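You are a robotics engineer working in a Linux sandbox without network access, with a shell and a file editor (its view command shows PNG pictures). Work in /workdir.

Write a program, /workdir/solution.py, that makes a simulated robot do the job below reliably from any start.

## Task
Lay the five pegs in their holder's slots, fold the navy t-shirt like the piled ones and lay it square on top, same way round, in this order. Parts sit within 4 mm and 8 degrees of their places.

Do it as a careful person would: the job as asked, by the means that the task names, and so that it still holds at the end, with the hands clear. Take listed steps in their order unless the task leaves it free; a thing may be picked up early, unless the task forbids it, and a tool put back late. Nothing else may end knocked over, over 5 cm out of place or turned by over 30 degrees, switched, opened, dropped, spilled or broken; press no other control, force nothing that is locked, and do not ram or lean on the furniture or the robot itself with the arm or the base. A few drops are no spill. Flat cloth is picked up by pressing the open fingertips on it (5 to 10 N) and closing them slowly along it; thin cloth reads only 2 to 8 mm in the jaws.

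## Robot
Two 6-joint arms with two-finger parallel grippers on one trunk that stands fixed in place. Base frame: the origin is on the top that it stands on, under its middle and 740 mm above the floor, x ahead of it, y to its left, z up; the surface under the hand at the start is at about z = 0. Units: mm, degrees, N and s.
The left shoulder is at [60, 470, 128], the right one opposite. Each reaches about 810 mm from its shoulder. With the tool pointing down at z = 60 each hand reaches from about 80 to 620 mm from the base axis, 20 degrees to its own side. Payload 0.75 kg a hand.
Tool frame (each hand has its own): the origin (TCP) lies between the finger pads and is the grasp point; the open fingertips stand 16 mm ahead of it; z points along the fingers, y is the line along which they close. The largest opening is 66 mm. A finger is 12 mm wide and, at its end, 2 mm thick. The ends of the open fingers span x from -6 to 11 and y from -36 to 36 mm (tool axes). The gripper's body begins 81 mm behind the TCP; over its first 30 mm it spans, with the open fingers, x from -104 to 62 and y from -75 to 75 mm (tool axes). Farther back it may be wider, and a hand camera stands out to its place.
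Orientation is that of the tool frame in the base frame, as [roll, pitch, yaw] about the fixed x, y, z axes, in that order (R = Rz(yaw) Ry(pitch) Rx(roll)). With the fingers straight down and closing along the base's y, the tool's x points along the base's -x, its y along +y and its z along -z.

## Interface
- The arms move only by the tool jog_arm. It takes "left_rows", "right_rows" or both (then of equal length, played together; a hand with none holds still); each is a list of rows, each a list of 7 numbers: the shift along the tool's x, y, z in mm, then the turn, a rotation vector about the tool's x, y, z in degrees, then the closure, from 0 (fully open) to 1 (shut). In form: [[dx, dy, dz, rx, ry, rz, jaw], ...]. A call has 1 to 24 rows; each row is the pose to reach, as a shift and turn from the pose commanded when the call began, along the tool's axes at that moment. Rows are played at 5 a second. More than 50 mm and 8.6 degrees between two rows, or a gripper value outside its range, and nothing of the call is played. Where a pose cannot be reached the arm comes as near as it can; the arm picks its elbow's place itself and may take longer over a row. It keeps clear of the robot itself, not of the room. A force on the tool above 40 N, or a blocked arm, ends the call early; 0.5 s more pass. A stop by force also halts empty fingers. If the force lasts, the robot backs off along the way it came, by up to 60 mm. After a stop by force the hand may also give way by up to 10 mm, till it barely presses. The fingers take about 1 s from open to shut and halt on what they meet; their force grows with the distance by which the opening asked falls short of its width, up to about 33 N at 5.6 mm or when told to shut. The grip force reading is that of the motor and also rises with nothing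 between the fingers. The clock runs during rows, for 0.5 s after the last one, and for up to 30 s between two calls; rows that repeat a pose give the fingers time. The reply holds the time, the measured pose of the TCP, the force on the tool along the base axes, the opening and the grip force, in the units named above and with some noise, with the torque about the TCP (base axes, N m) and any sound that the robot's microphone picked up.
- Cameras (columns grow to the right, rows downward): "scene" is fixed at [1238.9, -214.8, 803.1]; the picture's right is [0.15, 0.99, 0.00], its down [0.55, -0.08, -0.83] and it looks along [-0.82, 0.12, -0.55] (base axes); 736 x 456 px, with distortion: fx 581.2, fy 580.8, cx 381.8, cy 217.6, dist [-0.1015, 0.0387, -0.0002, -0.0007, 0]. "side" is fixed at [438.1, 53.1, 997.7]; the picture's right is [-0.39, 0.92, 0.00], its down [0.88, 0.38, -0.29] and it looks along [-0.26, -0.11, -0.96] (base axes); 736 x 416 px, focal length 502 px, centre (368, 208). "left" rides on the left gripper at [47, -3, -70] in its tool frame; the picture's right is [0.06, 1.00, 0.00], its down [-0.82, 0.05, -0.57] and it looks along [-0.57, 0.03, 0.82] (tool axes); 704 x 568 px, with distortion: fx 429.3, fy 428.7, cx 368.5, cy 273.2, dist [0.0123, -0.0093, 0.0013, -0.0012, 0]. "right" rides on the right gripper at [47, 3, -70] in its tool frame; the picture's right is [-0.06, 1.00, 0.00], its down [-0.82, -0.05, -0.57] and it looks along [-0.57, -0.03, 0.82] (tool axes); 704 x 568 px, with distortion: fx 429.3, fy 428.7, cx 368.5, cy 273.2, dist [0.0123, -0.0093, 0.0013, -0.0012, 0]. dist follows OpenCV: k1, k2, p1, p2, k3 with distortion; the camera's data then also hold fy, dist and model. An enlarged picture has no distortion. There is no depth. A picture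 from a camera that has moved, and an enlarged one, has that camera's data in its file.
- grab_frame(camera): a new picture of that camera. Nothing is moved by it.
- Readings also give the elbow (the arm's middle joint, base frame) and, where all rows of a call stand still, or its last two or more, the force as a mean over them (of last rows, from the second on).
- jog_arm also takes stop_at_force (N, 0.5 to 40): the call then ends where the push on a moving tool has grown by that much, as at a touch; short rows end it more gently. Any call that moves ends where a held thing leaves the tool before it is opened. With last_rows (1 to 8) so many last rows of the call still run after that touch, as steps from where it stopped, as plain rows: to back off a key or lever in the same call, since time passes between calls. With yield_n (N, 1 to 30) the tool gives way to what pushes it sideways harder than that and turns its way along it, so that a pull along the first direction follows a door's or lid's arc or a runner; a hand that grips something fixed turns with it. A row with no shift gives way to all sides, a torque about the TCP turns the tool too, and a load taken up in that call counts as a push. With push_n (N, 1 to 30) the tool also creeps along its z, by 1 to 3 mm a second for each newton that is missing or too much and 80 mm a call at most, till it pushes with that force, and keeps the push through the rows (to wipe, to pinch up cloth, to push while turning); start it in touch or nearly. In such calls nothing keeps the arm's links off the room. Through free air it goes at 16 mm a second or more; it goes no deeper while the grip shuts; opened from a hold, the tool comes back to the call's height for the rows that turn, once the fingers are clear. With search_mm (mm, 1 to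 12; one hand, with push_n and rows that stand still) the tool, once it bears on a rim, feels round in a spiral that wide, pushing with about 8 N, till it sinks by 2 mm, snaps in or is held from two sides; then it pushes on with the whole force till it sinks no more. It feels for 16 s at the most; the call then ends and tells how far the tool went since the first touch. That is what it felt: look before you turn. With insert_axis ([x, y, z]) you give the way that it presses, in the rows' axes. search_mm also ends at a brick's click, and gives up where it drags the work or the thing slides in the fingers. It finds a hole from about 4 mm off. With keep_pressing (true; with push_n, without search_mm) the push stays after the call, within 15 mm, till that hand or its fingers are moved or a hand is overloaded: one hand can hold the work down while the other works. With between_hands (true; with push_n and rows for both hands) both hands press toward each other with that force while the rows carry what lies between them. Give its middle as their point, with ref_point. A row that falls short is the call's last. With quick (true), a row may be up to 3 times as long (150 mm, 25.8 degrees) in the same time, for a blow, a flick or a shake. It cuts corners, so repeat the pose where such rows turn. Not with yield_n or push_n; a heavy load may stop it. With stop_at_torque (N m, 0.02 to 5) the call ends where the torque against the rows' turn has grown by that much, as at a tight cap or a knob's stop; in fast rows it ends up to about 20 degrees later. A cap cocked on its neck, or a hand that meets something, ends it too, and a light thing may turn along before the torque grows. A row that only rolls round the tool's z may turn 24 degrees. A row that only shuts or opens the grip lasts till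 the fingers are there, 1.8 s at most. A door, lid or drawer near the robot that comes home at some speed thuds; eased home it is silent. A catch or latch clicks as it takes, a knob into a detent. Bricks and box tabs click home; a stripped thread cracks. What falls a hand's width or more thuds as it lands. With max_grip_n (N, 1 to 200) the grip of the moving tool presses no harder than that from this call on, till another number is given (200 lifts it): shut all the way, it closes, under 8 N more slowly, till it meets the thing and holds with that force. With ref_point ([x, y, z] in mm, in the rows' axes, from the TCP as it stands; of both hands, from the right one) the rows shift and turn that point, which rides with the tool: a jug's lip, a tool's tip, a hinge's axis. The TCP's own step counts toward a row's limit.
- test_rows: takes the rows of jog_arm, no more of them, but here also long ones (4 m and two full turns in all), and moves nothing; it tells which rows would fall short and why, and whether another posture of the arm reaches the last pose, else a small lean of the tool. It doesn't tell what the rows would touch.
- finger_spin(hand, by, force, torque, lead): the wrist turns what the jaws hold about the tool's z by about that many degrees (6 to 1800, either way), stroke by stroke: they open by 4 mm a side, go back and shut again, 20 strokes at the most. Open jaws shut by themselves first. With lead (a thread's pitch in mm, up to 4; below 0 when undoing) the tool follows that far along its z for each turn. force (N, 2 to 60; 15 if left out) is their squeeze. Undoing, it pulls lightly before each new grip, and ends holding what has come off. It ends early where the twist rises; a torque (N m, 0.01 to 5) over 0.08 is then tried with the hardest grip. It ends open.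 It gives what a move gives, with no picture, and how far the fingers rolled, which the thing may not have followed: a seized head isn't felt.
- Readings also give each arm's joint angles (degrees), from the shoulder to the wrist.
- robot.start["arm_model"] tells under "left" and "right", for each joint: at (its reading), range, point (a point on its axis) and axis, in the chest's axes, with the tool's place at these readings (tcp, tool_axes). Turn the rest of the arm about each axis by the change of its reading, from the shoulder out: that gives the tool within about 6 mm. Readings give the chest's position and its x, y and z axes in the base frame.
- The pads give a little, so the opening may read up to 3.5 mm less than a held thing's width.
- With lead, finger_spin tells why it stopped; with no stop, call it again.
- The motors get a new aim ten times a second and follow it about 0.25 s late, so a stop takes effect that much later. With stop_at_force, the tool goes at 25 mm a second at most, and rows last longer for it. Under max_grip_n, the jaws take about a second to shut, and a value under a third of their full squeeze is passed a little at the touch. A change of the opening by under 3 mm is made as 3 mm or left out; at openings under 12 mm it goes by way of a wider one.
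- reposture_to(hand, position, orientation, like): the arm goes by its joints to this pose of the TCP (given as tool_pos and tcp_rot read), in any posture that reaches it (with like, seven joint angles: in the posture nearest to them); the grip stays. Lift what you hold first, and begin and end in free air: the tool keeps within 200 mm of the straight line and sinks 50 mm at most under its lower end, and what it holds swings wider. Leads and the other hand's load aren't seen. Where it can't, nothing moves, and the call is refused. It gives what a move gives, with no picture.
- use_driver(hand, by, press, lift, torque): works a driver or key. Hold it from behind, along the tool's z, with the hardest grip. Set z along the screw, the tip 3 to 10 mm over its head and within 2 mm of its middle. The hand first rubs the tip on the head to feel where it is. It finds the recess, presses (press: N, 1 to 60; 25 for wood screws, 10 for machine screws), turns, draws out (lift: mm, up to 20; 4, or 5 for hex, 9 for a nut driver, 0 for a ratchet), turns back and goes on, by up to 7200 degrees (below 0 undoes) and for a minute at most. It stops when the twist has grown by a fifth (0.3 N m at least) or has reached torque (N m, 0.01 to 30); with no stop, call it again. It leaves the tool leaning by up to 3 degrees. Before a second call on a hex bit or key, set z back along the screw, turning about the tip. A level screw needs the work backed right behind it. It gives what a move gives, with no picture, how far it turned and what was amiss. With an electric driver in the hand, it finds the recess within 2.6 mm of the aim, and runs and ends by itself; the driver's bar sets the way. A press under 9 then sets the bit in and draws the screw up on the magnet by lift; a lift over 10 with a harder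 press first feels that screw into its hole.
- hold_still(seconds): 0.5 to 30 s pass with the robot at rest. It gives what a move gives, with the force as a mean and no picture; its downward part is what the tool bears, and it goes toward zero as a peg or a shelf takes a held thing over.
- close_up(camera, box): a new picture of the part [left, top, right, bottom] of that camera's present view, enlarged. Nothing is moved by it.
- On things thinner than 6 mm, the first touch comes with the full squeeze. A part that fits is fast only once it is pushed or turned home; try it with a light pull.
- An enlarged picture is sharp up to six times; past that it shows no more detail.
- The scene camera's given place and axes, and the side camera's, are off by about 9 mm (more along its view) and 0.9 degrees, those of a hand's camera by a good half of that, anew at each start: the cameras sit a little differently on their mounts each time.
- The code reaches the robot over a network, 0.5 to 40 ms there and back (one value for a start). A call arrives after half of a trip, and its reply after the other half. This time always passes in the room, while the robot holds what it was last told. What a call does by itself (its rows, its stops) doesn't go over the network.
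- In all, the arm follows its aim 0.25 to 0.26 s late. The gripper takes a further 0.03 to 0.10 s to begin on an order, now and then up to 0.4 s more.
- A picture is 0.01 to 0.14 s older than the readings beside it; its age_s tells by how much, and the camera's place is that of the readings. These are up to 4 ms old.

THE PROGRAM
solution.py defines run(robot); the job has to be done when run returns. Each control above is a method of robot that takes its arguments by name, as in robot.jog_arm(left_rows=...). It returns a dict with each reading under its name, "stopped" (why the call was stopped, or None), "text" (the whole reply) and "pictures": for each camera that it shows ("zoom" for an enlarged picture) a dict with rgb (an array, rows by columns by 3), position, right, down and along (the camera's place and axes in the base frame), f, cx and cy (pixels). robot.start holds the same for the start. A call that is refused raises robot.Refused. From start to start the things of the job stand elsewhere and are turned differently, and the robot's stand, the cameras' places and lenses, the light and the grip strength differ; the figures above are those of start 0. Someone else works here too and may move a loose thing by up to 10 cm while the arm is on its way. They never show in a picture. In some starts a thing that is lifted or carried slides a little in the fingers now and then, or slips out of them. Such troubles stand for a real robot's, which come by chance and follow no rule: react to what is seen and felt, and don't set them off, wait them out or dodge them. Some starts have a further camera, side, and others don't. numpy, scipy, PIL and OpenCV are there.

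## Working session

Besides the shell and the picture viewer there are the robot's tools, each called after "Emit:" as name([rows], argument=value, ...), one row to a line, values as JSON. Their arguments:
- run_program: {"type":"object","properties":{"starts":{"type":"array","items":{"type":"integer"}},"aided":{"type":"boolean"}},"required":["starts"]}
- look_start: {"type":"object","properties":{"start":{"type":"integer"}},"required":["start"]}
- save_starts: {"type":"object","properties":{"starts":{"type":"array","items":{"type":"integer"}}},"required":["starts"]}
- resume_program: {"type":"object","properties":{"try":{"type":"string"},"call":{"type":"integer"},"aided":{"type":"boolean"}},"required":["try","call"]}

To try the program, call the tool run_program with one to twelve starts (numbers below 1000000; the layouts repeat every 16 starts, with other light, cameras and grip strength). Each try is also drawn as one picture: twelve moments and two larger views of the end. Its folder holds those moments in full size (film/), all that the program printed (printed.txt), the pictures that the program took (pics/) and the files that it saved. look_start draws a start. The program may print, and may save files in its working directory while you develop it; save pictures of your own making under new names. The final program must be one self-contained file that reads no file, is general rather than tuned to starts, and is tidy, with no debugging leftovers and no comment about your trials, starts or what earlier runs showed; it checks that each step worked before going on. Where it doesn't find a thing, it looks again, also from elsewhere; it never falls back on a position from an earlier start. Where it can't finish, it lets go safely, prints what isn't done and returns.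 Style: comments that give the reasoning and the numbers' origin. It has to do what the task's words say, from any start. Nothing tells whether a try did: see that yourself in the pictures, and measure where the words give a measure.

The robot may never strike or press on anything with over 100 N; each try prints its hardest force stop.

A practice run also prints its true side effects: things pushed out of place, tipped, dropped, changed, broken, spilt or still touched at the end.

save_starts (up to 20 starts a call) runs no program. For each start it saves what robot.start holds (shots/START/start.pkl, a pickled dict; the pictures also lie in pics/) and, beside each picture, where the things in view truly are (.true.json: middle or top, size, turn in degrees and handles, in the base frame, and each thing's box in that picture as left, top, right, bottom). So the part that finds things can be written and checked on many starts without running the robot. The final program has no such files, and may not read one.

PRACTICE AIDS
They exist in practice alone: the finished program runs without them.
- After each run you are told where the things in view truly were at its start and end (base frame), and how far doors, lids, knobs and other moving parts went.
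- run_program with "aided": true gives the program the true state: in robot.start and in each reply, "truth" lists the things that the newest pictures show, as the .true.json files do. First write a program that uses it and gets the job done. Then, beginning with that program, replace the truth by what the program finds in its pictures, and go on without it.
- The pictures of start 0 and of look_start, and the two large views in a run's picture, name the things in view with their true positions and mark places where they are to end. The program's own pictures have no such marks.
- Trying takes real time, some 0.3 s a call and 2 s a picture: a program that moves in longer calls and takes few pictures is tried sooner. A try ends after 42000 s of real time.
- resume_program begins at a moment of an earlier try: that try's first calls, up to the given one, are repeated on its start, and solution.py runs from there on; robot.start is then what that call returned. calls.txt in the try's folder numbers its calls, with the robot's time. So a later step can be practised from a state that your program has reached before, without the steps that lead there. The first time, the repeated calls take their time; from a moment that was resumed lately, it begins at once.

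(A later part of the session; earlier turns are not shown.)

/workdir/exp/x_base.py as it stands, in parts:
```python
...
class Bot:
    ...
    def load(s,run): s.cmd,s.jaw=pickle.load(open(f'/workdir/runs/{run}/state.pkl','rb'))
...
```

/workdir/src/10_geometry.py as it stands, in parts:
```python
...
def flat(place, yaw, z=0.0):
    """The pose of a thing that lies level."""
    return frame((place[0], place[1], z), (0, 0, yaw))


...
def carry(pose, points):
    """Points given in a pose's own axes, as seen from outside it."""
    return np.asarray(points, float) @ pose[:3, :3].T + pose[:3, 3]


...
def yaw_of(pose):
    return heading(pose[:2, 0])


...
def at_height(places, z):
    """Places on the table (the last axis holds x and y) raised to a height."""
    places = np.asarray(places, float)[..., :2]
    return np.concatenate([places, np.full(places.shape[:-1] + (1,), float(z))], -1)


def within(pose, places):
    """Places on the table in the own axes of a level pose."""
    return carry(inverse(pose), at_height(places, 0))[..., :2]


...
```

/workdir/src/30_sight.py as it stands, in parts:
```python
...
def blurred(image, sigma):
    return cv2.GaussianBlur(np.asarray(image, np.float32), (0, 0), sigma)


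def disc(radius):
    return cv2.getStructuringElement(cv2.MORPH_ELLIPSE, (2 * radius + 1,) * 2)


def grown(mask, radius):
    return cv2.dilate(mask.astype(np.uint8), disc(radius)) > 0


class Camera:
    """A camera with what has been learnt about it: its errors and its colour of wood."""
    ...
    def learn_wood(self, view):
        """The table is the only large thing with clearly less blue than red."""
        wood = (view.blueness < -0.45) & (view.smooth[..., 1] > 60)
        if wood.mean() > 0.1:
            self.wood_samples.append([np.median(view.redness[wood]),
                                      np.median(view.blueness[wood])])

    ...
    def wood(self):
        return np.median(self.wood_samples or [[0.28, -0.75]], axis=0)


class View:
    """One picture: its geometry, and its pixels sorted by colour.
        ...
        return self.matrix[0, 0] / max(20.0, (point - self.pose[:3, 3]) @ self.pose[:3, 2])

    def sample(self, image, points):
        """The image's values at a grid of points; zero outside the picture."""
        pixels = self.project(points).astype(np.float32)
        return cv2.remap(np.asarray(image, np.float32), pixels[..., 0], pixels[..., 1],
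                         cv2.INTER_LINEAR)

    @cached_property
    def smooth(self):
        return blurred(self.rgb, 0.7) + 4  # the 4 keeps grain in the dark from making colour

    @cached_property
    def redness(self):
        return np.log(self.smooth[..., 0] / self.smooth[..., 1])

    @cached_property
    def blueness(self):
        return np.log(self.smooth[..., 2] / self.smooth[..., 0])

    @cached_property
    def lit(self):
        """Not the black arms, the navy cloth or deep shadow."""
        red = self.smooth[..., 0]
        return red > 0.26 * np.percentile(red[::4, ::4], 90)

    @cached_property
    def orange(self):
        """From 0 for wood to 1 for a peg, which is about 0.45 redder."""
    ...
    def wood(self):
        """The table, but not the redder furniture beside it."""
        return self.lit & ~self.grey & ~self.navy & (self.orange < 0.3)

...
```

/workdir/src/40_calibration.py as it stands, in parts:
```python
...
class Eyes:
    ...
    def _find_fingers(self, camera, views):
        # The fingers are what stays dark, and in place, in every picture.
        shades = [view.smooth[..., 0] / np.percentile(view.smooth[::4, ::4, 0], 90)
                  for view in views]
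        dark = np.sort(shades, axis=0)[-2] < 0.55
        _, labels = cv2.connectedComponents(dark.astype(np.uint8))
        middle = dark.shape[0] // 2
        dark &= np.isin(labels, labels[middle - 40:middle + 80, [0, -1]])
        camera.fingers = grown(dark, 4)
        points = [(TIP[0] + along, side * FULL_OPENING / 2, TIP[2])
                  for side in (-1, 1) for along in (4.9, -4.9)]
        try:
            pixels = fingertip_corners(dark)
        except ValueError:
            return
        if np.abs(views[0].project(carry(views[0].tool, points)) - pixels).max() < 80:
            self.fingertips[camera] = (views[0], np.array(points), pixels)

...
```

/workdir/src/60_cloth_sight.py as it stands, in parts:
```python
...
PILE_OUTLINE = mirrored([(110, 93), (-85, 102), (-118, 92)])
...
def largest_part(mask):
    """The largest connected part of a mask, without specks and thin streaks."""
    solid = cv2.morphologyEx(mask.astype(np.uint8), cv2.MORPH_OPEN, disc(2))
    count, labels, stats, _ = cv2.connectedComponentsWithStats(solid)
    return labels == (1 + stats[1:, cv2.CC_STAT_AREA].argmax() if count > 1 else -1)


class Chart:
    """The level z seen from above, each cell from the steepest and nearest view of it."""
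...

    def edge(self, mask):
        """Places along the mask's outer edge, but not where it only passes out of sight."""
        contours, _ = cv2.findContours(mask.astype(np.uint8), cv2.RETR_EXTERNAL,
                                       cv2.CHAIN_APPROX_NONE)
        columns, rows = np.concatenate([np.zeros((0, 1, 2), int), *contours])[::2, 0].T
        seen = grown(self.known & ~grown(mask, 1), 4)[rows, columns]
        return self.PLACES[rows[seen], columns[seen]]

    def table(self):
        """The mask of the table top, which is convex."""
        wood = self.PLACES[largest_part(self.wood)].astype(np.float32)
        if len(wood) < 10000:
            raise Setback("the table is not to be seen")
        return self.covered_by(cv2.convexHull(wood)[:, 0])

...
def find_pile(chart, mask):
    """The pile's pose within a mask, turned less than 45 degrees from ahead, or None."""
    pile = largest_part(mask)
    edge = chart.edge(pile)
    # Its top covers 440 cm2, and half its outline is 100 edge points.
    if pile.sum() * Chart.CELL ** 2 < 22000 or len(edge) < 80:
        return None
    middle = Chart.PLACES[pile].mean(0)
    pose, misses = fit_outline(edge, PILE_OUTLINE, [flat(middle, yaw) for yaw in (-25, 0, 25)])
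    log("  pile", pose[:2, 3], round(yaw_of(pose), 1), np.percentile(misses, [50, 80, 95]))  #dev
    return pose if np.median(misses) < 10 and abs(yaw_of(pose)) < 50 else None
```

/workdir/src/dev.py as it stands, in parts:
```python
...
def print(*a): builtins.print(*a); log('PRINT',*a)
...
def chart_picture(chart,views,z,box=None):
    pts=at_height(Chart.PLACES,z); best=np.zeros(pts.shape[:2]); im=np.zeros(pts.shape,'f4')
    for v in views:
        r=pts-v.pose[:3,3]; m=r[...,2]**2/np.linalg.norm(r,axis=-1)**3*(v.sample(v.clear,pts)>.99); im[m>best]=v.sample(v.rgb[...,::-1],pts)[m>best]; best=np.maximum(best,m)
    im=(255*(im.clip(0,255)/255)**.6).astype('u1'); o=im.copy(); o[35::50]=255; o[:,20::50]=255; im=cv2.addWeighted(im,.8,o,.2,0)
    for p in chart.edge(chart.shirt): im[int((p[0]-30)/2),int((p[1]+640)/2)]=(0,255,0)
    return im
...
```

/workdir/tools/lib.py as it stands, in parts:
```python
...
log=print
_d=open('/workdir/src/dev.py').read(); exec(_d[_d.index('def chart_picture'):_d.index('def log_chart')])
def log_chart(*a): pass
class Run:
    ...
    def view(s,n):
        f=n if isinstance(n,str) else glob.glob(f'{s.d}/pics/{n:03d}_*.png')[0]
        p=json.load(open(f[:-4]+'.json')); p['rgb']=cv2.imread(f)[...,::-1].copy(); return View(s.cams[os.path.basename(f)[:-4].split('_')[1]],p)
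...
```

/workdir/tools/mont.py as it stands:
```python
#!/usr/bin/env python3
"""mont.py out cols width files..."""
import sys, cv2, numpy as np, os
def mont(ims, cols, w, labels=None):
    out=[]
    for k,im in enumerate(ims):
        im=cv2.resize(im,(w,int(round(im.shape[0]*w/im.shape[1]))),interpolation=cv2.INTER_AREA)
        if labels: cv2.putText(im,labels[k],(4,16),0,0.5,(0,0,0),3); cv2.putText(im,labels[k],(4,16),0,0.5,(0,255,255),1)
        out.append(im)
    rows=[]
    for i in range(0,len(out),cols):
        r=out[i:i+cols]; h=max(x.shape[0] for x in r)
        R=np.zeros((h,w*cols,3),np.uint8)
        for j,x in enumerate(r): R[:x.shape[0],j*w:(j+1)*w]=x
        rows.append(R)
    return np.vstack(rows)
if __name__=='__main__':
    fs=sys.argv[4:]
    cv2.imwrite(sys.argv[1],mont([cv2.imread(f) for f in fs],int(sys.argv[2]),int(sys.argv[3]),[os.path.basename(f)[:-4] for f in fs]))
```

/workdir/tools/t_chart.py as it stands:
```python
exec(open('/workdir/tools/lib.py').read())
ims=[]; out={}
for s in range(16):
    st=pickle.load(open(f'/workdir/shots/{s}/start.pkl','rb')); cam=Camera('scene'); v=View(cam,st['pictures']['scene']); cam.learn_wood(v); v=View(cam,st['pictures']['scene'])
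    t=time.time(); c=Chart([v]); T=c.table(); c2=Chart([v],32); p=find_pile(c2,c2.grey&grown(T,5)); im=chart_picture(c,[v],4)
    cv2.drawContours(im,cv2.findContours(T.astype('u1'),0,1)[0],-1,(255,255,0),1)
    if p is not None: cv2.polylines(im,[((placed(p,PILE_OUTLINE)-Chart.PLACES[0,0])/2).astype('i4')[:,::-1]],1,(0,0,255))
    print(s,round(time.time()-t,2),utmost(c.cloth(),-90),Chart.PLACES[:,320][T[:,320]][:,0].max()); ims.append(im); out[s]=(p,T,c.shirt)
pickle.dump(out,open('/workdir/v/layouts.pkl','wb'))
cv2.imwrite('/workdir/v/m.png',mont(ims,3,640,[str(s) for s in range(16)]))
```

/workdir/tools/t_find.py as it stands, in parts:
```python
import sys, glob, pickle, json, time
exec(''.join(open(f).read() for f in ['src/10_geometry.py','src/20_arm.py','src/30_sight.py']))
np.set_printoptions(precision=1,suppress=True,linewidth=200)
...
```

View /workdir/v/m.png

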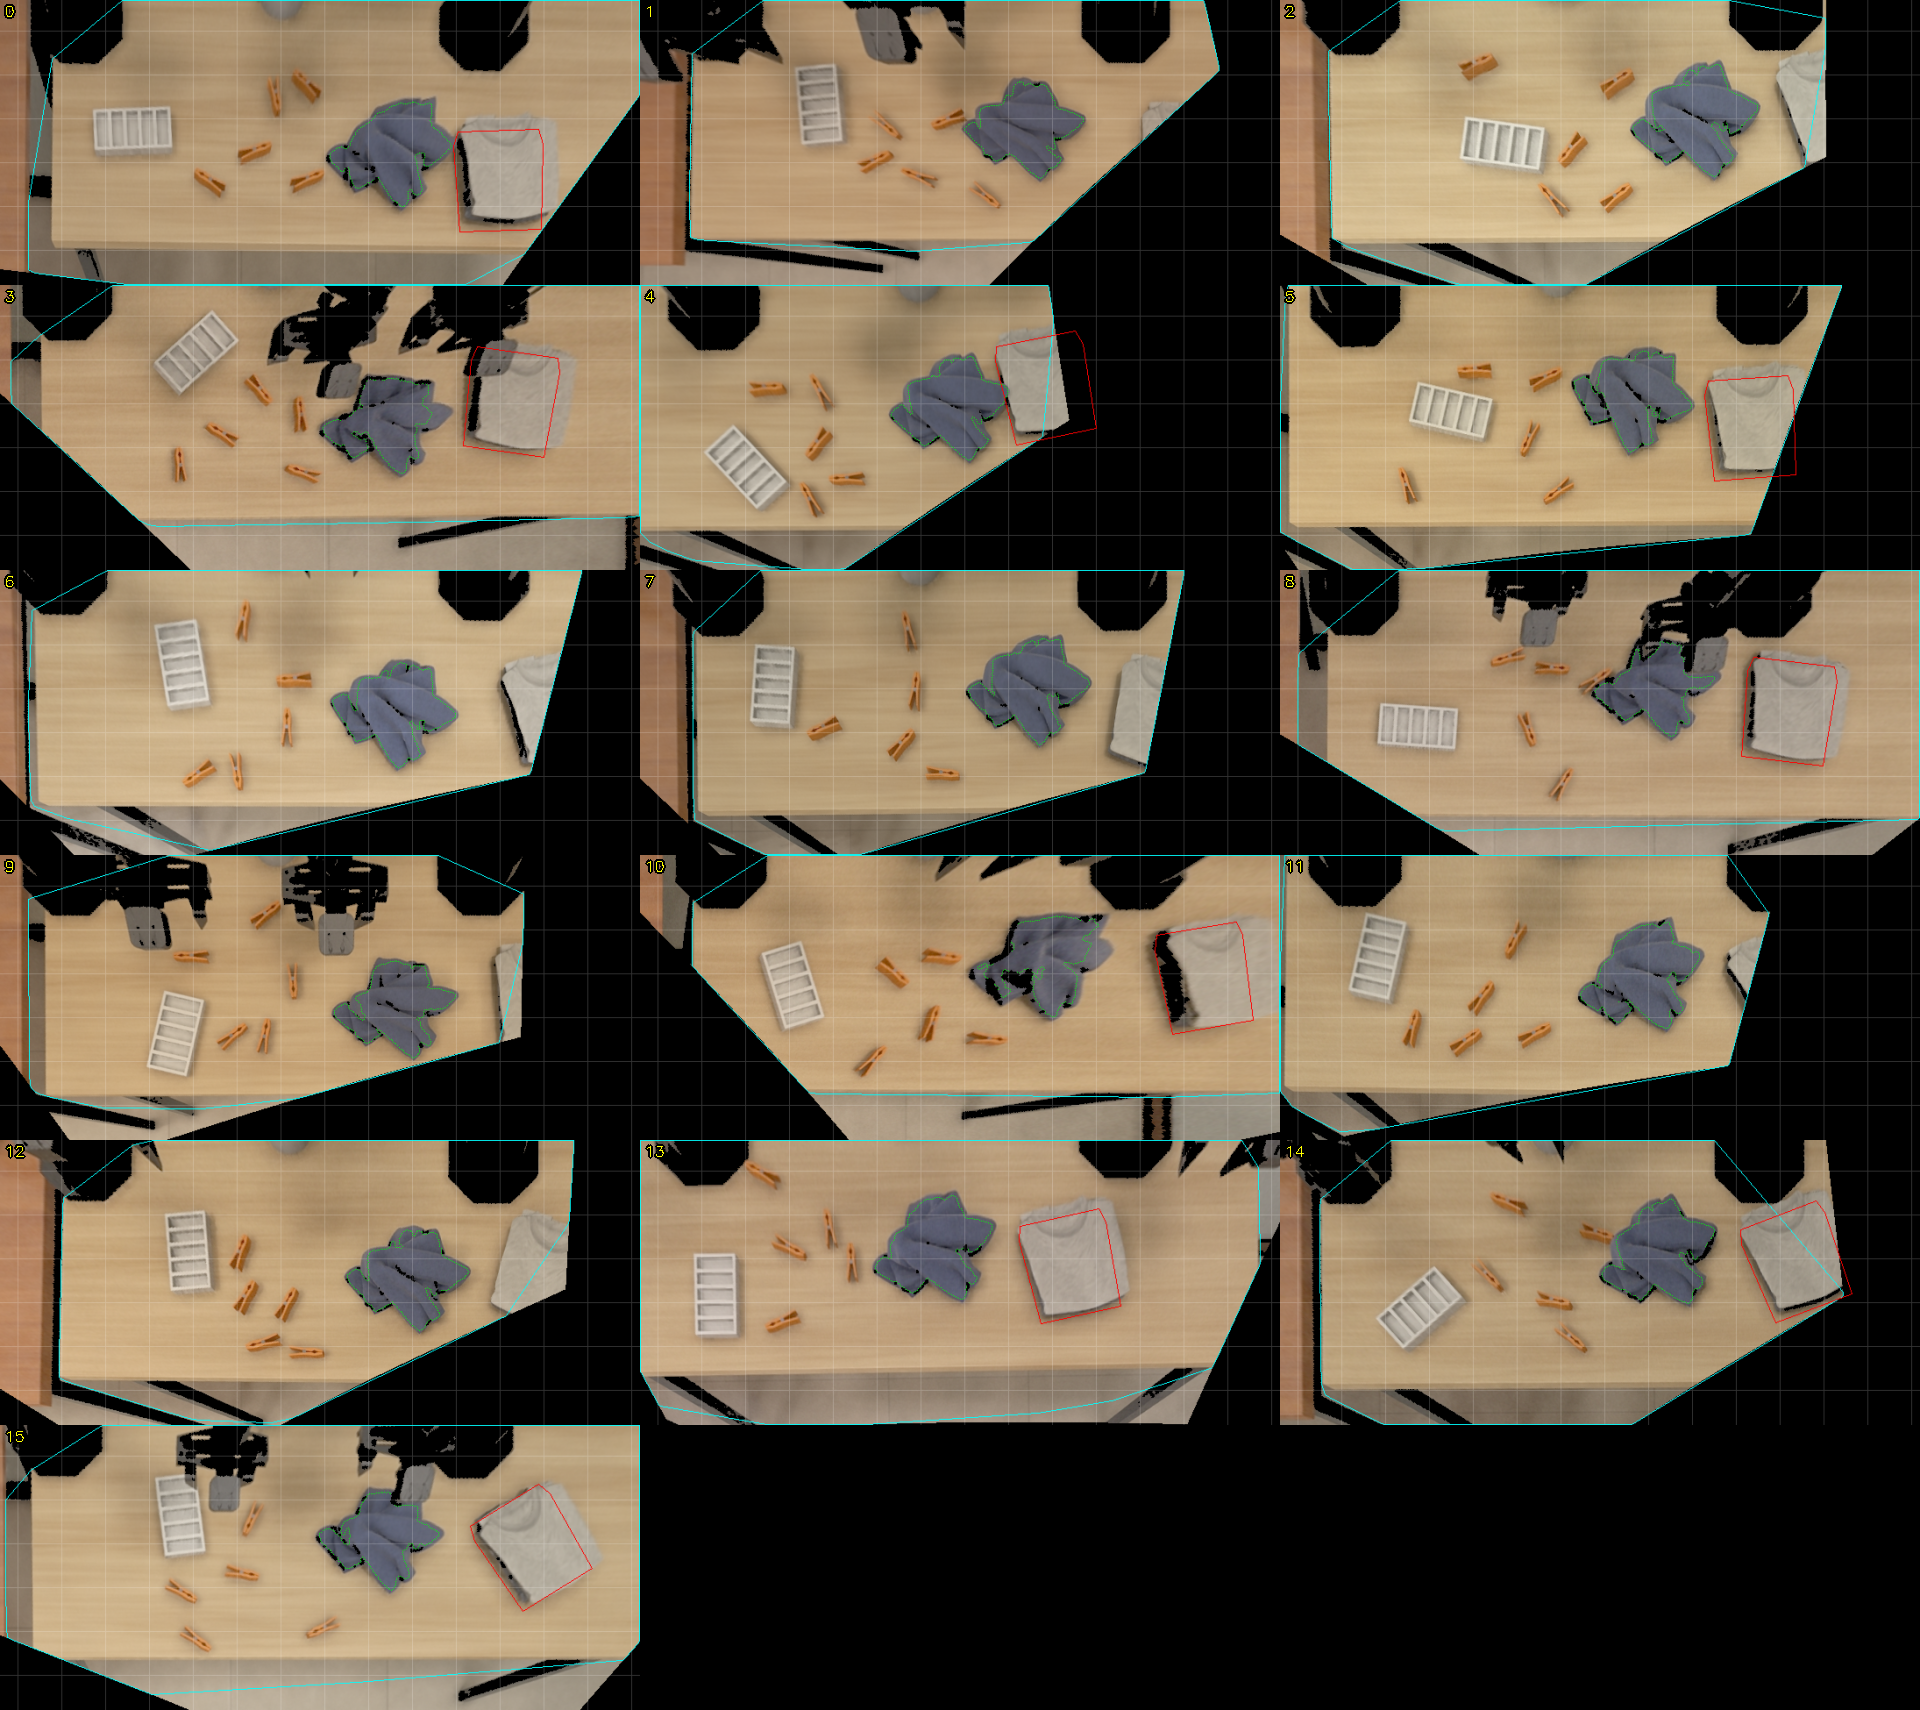

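```bash
cd /workdir && cat > tools/t_col.py <<'E'
exec(open('/workdir/tools/lib.py').read())
ims=[]
def show(v,crop=None):
    b=blurred(v.blueness,.8)-v.camera.wood[1]; r=v.smooth[...,0]/np.percentile(v.smooth[::4,::4,0],90)
    o=[(255*(v.rgb[...,::-1]/255.)**.6).astype('u1'),cv2.applyColorMap((np.clip((b+.2)/1.6,0,1)*255).astype('u1'),cv2.COLORMAP_TURBO),cv2.applyColorMap((np.clip(r,0,1)*255).astype('u1'),cv2.COLORMAP_TURBO)]
    ims.extend([x[:456] for x in o])
for s in (0,10):
    st=pickle.load(open(f'/workdir/shots/{s}/start.pkl','rb')); cam=Camera('scene'); v=View(cam,st['pictures']['scene']); cam.learn_wood(v); show(View(cam,st['pictures']['scene']))
r=Run('034_start0','s2'); show(r.view(328)); r=Run('021_start0','s2'); show(r.view(236))
cv2.imwrite('/workdir/v/m.png',mont(ims,3,640))
E
python3 tools/t_col.py
```

```text
(no output)
```

View /workdir/v/m.png

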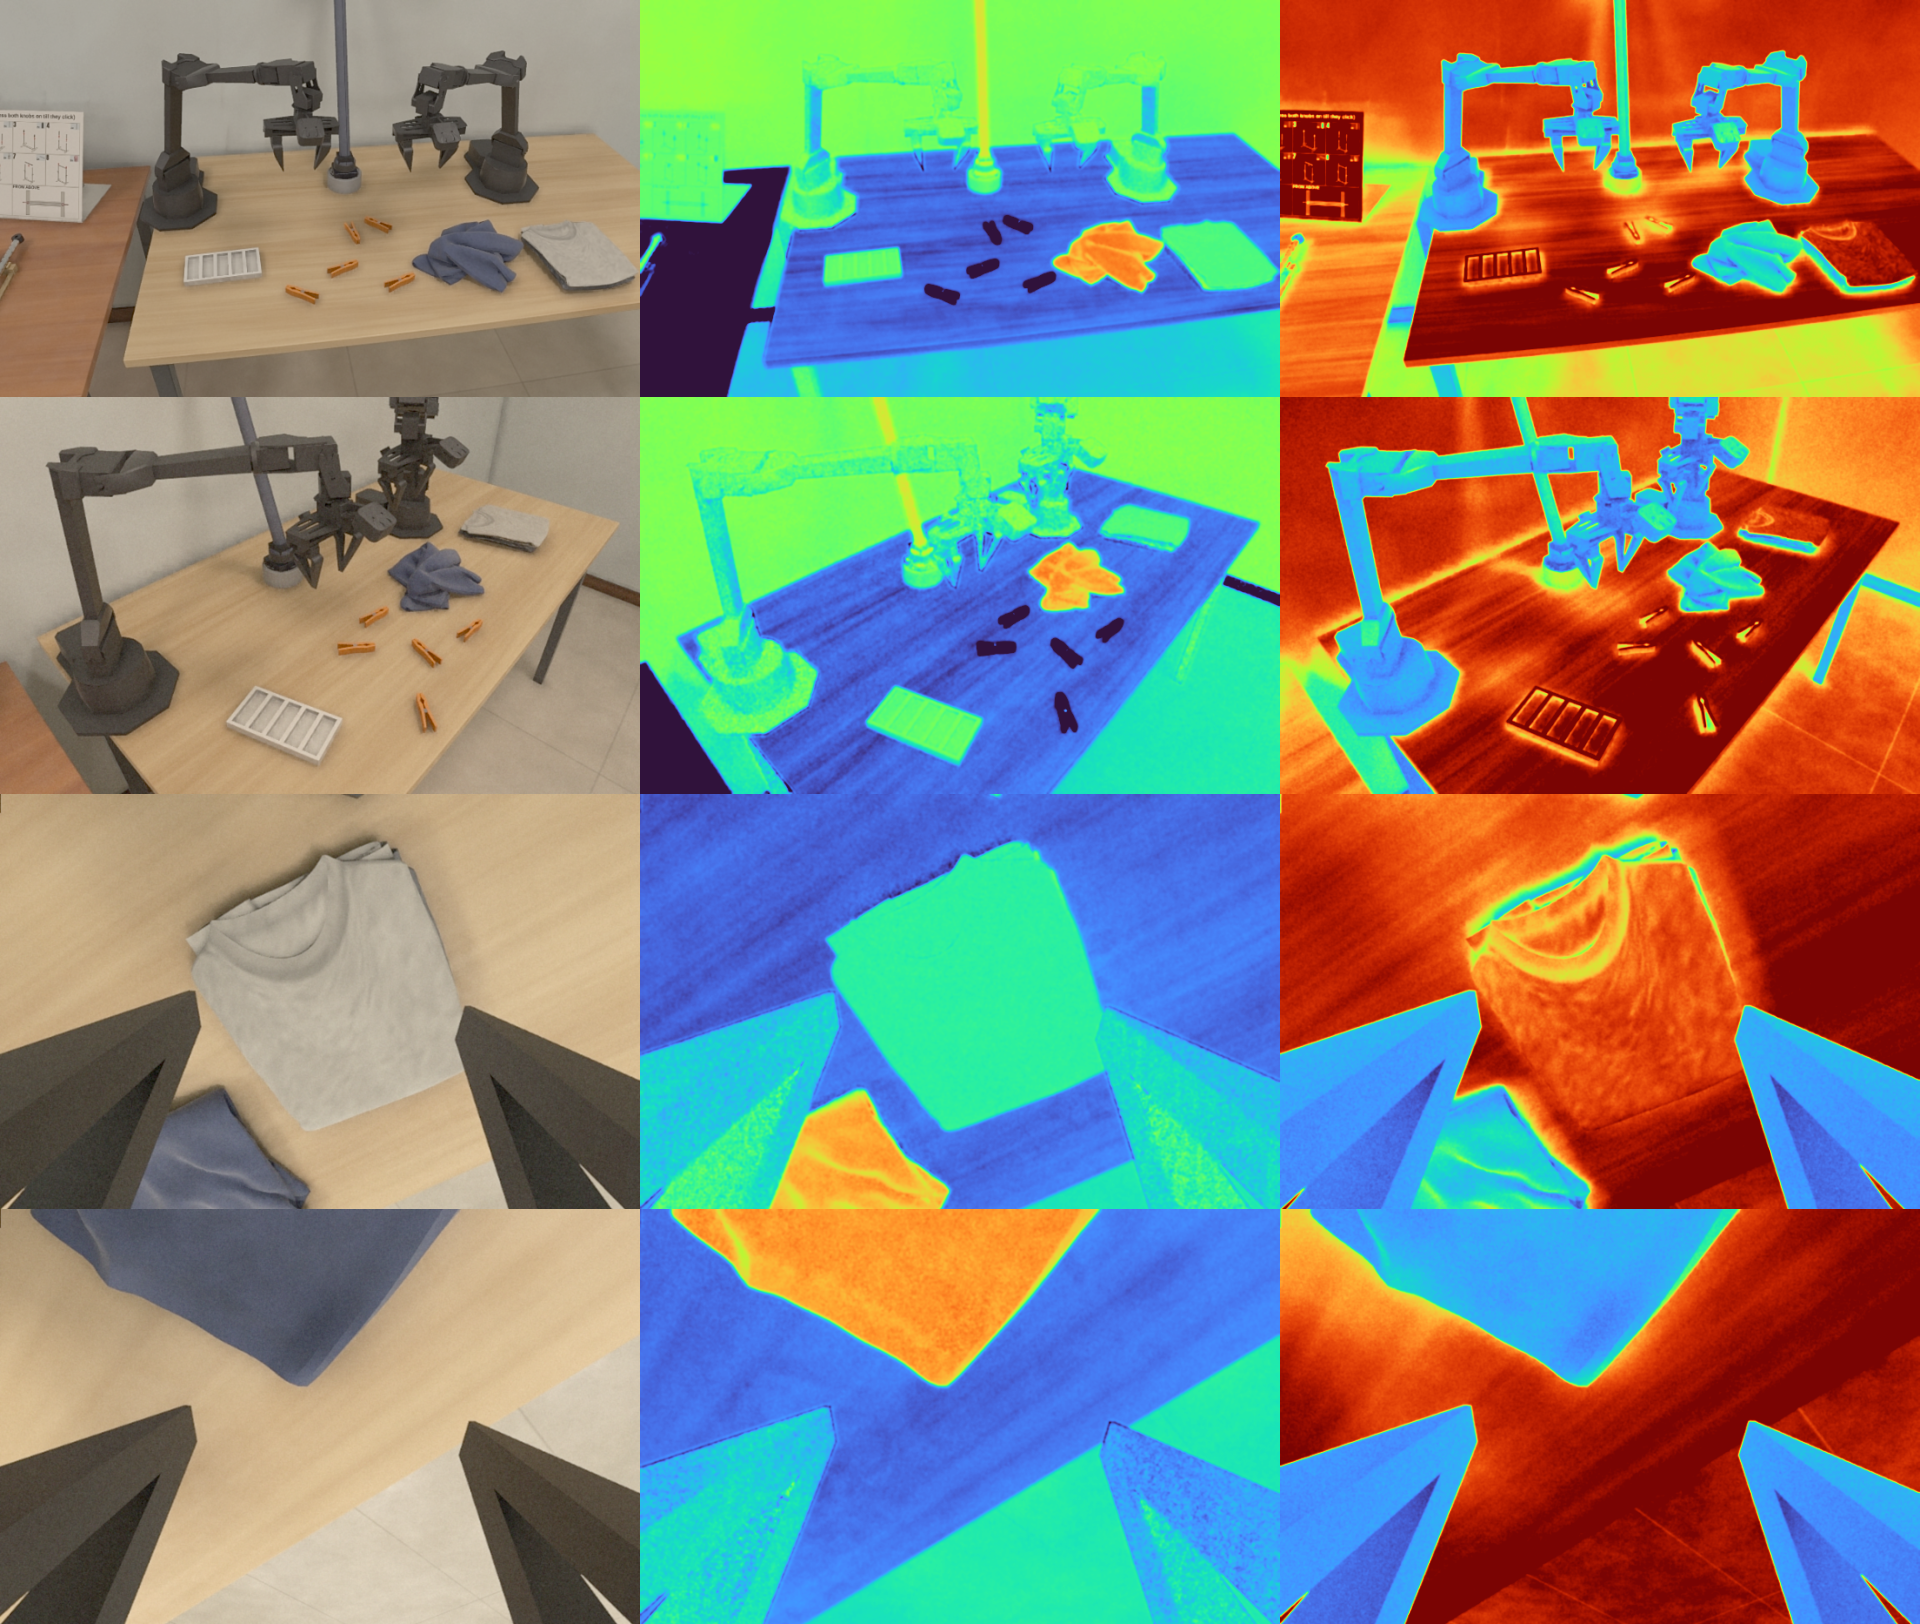

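```bash
cd /workdir && cat > tools/t_col2.py <<'E'
exec(open('/workdir/tools/lib.py').read())
for d in sorted(glob.glob('/workdir/shots/*'),key=lambda d:int(d.split('/')[-1])):
    st=pickle.load(open(d+'/start.pkl','rb')); o=[]
    for n in ('scene','left','right'):
        cam=Camera(n); v=View(cam,st['pictures'][n]); cam.learn_wood(v); v=View(cam,st['pictures'][n])
        b=blurred(v.blueness,.8)-cam.wood[1]; r=v.smooth[...,0]/np.percentile(v.smooth[::4,::4,0],90)
        N=cv2.erode(largest_part(b>.75).astype('u1'),disc(2))>0; A=(r<.3)&~grown(b>.8,6); W=(np.abs(b)<.15)&(r>.5)
        o.append('%s w%.2f navy %s r%.2f arm %s wood %.2f |'%(n[0],cam.wood[1],np.percentile(b[N],[5,50]).round(2).tolist() if N.sum()>300 else None,np.median(r[N]) if N.sum()>300 else 0,np.percentile(b[A],[50,99]).round(2).tolist(),np.percentile(b[W],98)))
    print(d.split('/')[-1],*o)
E
python3 tools/t_col2.py
```

```text
0 s w-0.69 navy [0.86, 0.96] r0.31 arm [0.45, 0.56] wood 0.10 | l w-0.61 navy [0.8, 0.9] r0.25 arm [0.28, 0.48] wood 0.07 | r w-0.64 navy None r0.00 arm [0.25, 0.42] wood 0.06 |
1 s w-0.77 navy [0.88, 0.98] r0.30 arm [0.43, 0.53] wood 0.09 | l w-0.69 navy [0.78, 0.9] r0.26 arm [0.21, 0.55] wood 0.08 | r w-0.68 navy None r0.00 arm [0.19, 0.32] wood 0.07 |
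2 s w-0.64 navy [0.85, 0.96] r0.30 arm [0.45, 0.56] wood 0.08 | l w-0.54 navy [0.79, 0.89] r0.26 arm [0.27, 0.45] wood 0.08 | r w-0.56 navy None r0.00 arm [0.27, 0.37] wood 0.07 |
3 s w-0.74 navy [0.84, 0.94] r0.29 arm [0.45, 0.55] wood 0.10 | l w-0.60 navy [0.8, 0.91] r0.21 arm [0.28, 0.55] wood 0.06 | r w-0.60 navy [0.84, 0.9] r0.25 arm [0.28, 0.4] wood 0.07 |
4 s w-0.68 navy [0.87, 0.99] r0.29 arm [0.46, 0.63] wood 0.08 | l w-0.62 navy [0.79, 0.9] r0.26 arm [0.23, 0.44] wood 0.06 | r w-0.65 navy None r0.00 arm [0.24, 0.39] wood 0.07 |
5 s w-0.75 navy [0.85, 0.96] r0.29 arm [0.41, 0.65] wood 0.09 | l w-0.69 navy [0.79, 0.92] r0.25 arm [0.24, 0.45] wood 0.08 | r w-0.73 navy None r0.00 arm [0.24, 0.39] wood 0.07 |
6 s w-0.63 navy [0.86, 0.97] r0.32 arm [0.46, 0.55] wood 0.08 | l w-0.61 navy [0.79, 0.9] r0.23 arm [0.27, 0.59] wood 0.08 | r w-0.60 navy None r0.00 arm [0.3, 0.47] wood 0.08 |
7 s w-0.68 navy [0.86, 0.98] r0.30 arm [0.43, 0.54] wood 0.08 | l w-0.58 navy [0.79, 0.9] r0.24 arm [0.28, 0.4] wood 0.08 | r w-0.59 navy None r0.00 arm [0.29, 0.44] wood 0.07 |
8 s w-0.67 navy [0.87, 0.95] r0.29 arm [0.46, 0.55] wood 0.10 | l w-0.57 navy [0.8, 0.88] r0.31 arm [0.26, 0.42] wood 0.08 | r w-0.62 navy [0.81, 0.87] r0.28 arm [0.31, 0.42] wood 0.06 |
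9 s w-0.80 navy [0.85, 0.96] r0.30 arm [0.43, 0.53] wood 0.08 | l w-0.72 navy [0.8, 0.89] r0.23 arm [0.19, 0.37] wood 0.06 | r w-0.72 navy None r0.00 arm [0.19, 0.37] wood 0.06 |
10 s w-0.77 navy [0.81, 0.91] r0.30 arm [0.41, 0.56] wood 0.09 | l w-0.64 navy [0.79, 0.9] r0.25 arm [0.26, 0.4] wood 0.08 | r w-0.78 navy None r0.00 arm [0.13, 0.37] wood 0.05 |
11 s w-0.70 navy [0.86, 0.96] r0.30 arm [0.46, 0.57] wood 0.08 | l w-0.63 navy [0.82, 0.91] r0.25 arm [0.23, 0.37] wood 0.07 | r w-0.60 navy None r0.00 arm [0.25, 0.41] wood 0.06 |
12 s w-0.74 navy [0.86, 0.97] r0.29 arm [0.42, 0.53] wood 0.09 | l w-0.62 navy [0.78, 0.87] r0.26 arm [0.26, 0.66] wood 0.08 | r w-0.62 navy None r0.00 arm [0.23, 0.38] wood 0.08 |
13 s w-0.66 navy [0.87, 0.96] r0.29 arm [0.46, 0.55] wood 0.09 | l w-0.73 navy None r0.00 arm [0.18, 0.35] wood 0.01 | r w-0.63 navy None r0.00 arm [0.3, 0.41] wood 0.06 |
14 s w-0.68 navy [0.87, 0.99] r0.27 arm [0.45, 0.56] wood 0.10 | l w-0.65 navy [0.79, 0.88] r0.26 arm [0.22, 0.36] wood 0.08 | r w-0.57 navy None r0.00 arm [0.25, 0.4] wood 0.06 |
15 s w-0.64 navy [0.87, 0.95] r0.29 arm [0.46, 0.54] wood 0.10 | l w-0.54 navy [0.78, 0.88] r0.28 arm [0.28, 0.59] wood 0.09 | r w-0.75 navy [0.76, 0.77] r0.95 arm [0.64, 0.75] wood 0.14 |
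```

```bash
cd /workdir && python3 - <<'E'
p='src/30_sight.py'; s=open(p).read()
a=s.index('    @cached_property\n    def lit'); b=s.index('    @cached_property\n    def orange')
s=s[:a]+'''    @cached_property
    def brightness(self):
        """About 1 for wood, 0.3 for the navy cloth and 0.2 for the black arms."""
        red = self.smooth[..., 0]
        return red / np.percentile(red[::4, ::4], 90)

    @cached_property
    def lit(self):
        return self.brightness > 0.26

'''+s[b:]
a=s.index('    @cached_property\n    def navy'); b=s.index('    @cached_property\n    def clear')
s=s[:a]+'''    @cached_property
    def navy(self):
        """The shirt is 0.9 bluer than wood, and 0.7 in its shadows; the arms reach 0.6."""
        bluer = blurred(self.blueness, 0.8) - self.camera.wood[1]
        return (bluer > 0.8) | ((bluer > 0.65) & (self.brightness < 0.5))

    @cached_property
    def wood(self):
        """The table; the floor beneath it is 0.2 bluer, and the bench beside it redder."""
        bluer = blurred(self.blueness, 0.8) - self.camera.wood[1]
        return (bluer < 0.14) & self.lit & (self.orange < 0.3)

'''+s[b:]
open(p,'w').write(s)
p='src/40_calibration.py'; s=open(p).read()
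s=s.replace('''        shades = [view.smooth[..., 0] / np.percentile(view.smooth[::4, ::4, 0], 90)
                  for view in views]
        dark = np.sort(shades, axis=0)[-2] < 0.55
''','''        dark = np.sort([view.brightness for view in views], axis=0)[-2] < 0.55
''')
open(p,'w').write(s)
p='src/60_cloth_sight.py'; s=open(p).read()
s=s.replace('''    def edge(self, mask):
        """Places along the mask's outer edge, but not where it only passes out of sight."""''','''    def edge(self, mask, ground):
        """Places along the mask's outer edge where ground is seen beside it."""''')
s=s.replace("grown(self.known & ~grown(mask, 1), 4)","grown(ground & ~grown(mask, 1), 4)")
s=s.replace("edge = chart.edge(pile)","edge = chart.edge(pile, chart.wood | chart.navy)")
open(p,'w').write(s)
p='src/dev.py'; s=open(p).read()
s=s.replace("chart.edge(chart.shirt)","chart.edge(chart.shirt,chart.known)")
open(p,'w').write(s)
E
python3 tools/t_chart.py > /dev/null; cp v/m.png v/a.png
cat > tools/t_pile.py <<'E'
exec(open('/workdir/tools/lib.py').read())
r=Run('034_start0','s2'); ims=[]
for n,T in((315,(412,508,4)),(322,(298,502,6)),(328,(300,329,-3))):
    v=r.view(n)
    for z in (25,32):
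        c=Chart([v],z); m=c.grey&c.table(); p=find_pile(c,m); t=flat(T,T[2]); print(n,z,within(t,p[:2,3]),yaw_of(p)-T[2])
        g=np.stack(np.meshgrid(np.arange(-150,150,.5),np.arange(-150,150,.5),indexing='ij'),-1); im=v.sample(v.rgb[...,::-1],carry(t,at_height(g,z))).astype('u1')
        for q in within(t,c.edge(largest_part(m),c.wood|c.navy)): cv2.circle(im,(int(q[1]*2+300),int(q[0]*2+300)),1,(0,255,0))
        cv2.polylines(im,[(PILE_OUTLINE[:,::-1]*2+300).astype('i4')],1,(0,0,255)); cv2.rectangle(im,(300-215,300-244),(300+215,300+244),(255,0,0)); ims.append(im)
cv2.imwrite('/workdir/v/m.png',mont(ims[::2]+ims[1::2],3,600))
E
python3 tools/t_pile.py
```

```text
  pile [419.4 509.4] 2.7 [3.1 5.8 6.7]
315 25 [7.5 0.8] -1.2958918887900759
  pile [413.3 508.5] 3.2 [2.2 3.5 5.3]
315 32 [1.3 0.4] -0.8405884487147328
  pile [301.8 503.3] 5.1 [2.5 4.9 6.1]
322 25 [3.9 0.9] -0.9161105075060005
  pile [300.5 502.8] 5.5 [2.  3.7 5.3]
322 32 [2.5 0.5] -0.46752855320326514
  pile [302.8 331.3] -2.8 [3.  5.3 7.5]
328 25 [2.6 2.5] 0.20273870930540294
  pile [303.2 330.6] -3.5 [2.8 3.8 5.1]
328 32 [3.1 1.7] -0.46798432918723787
```

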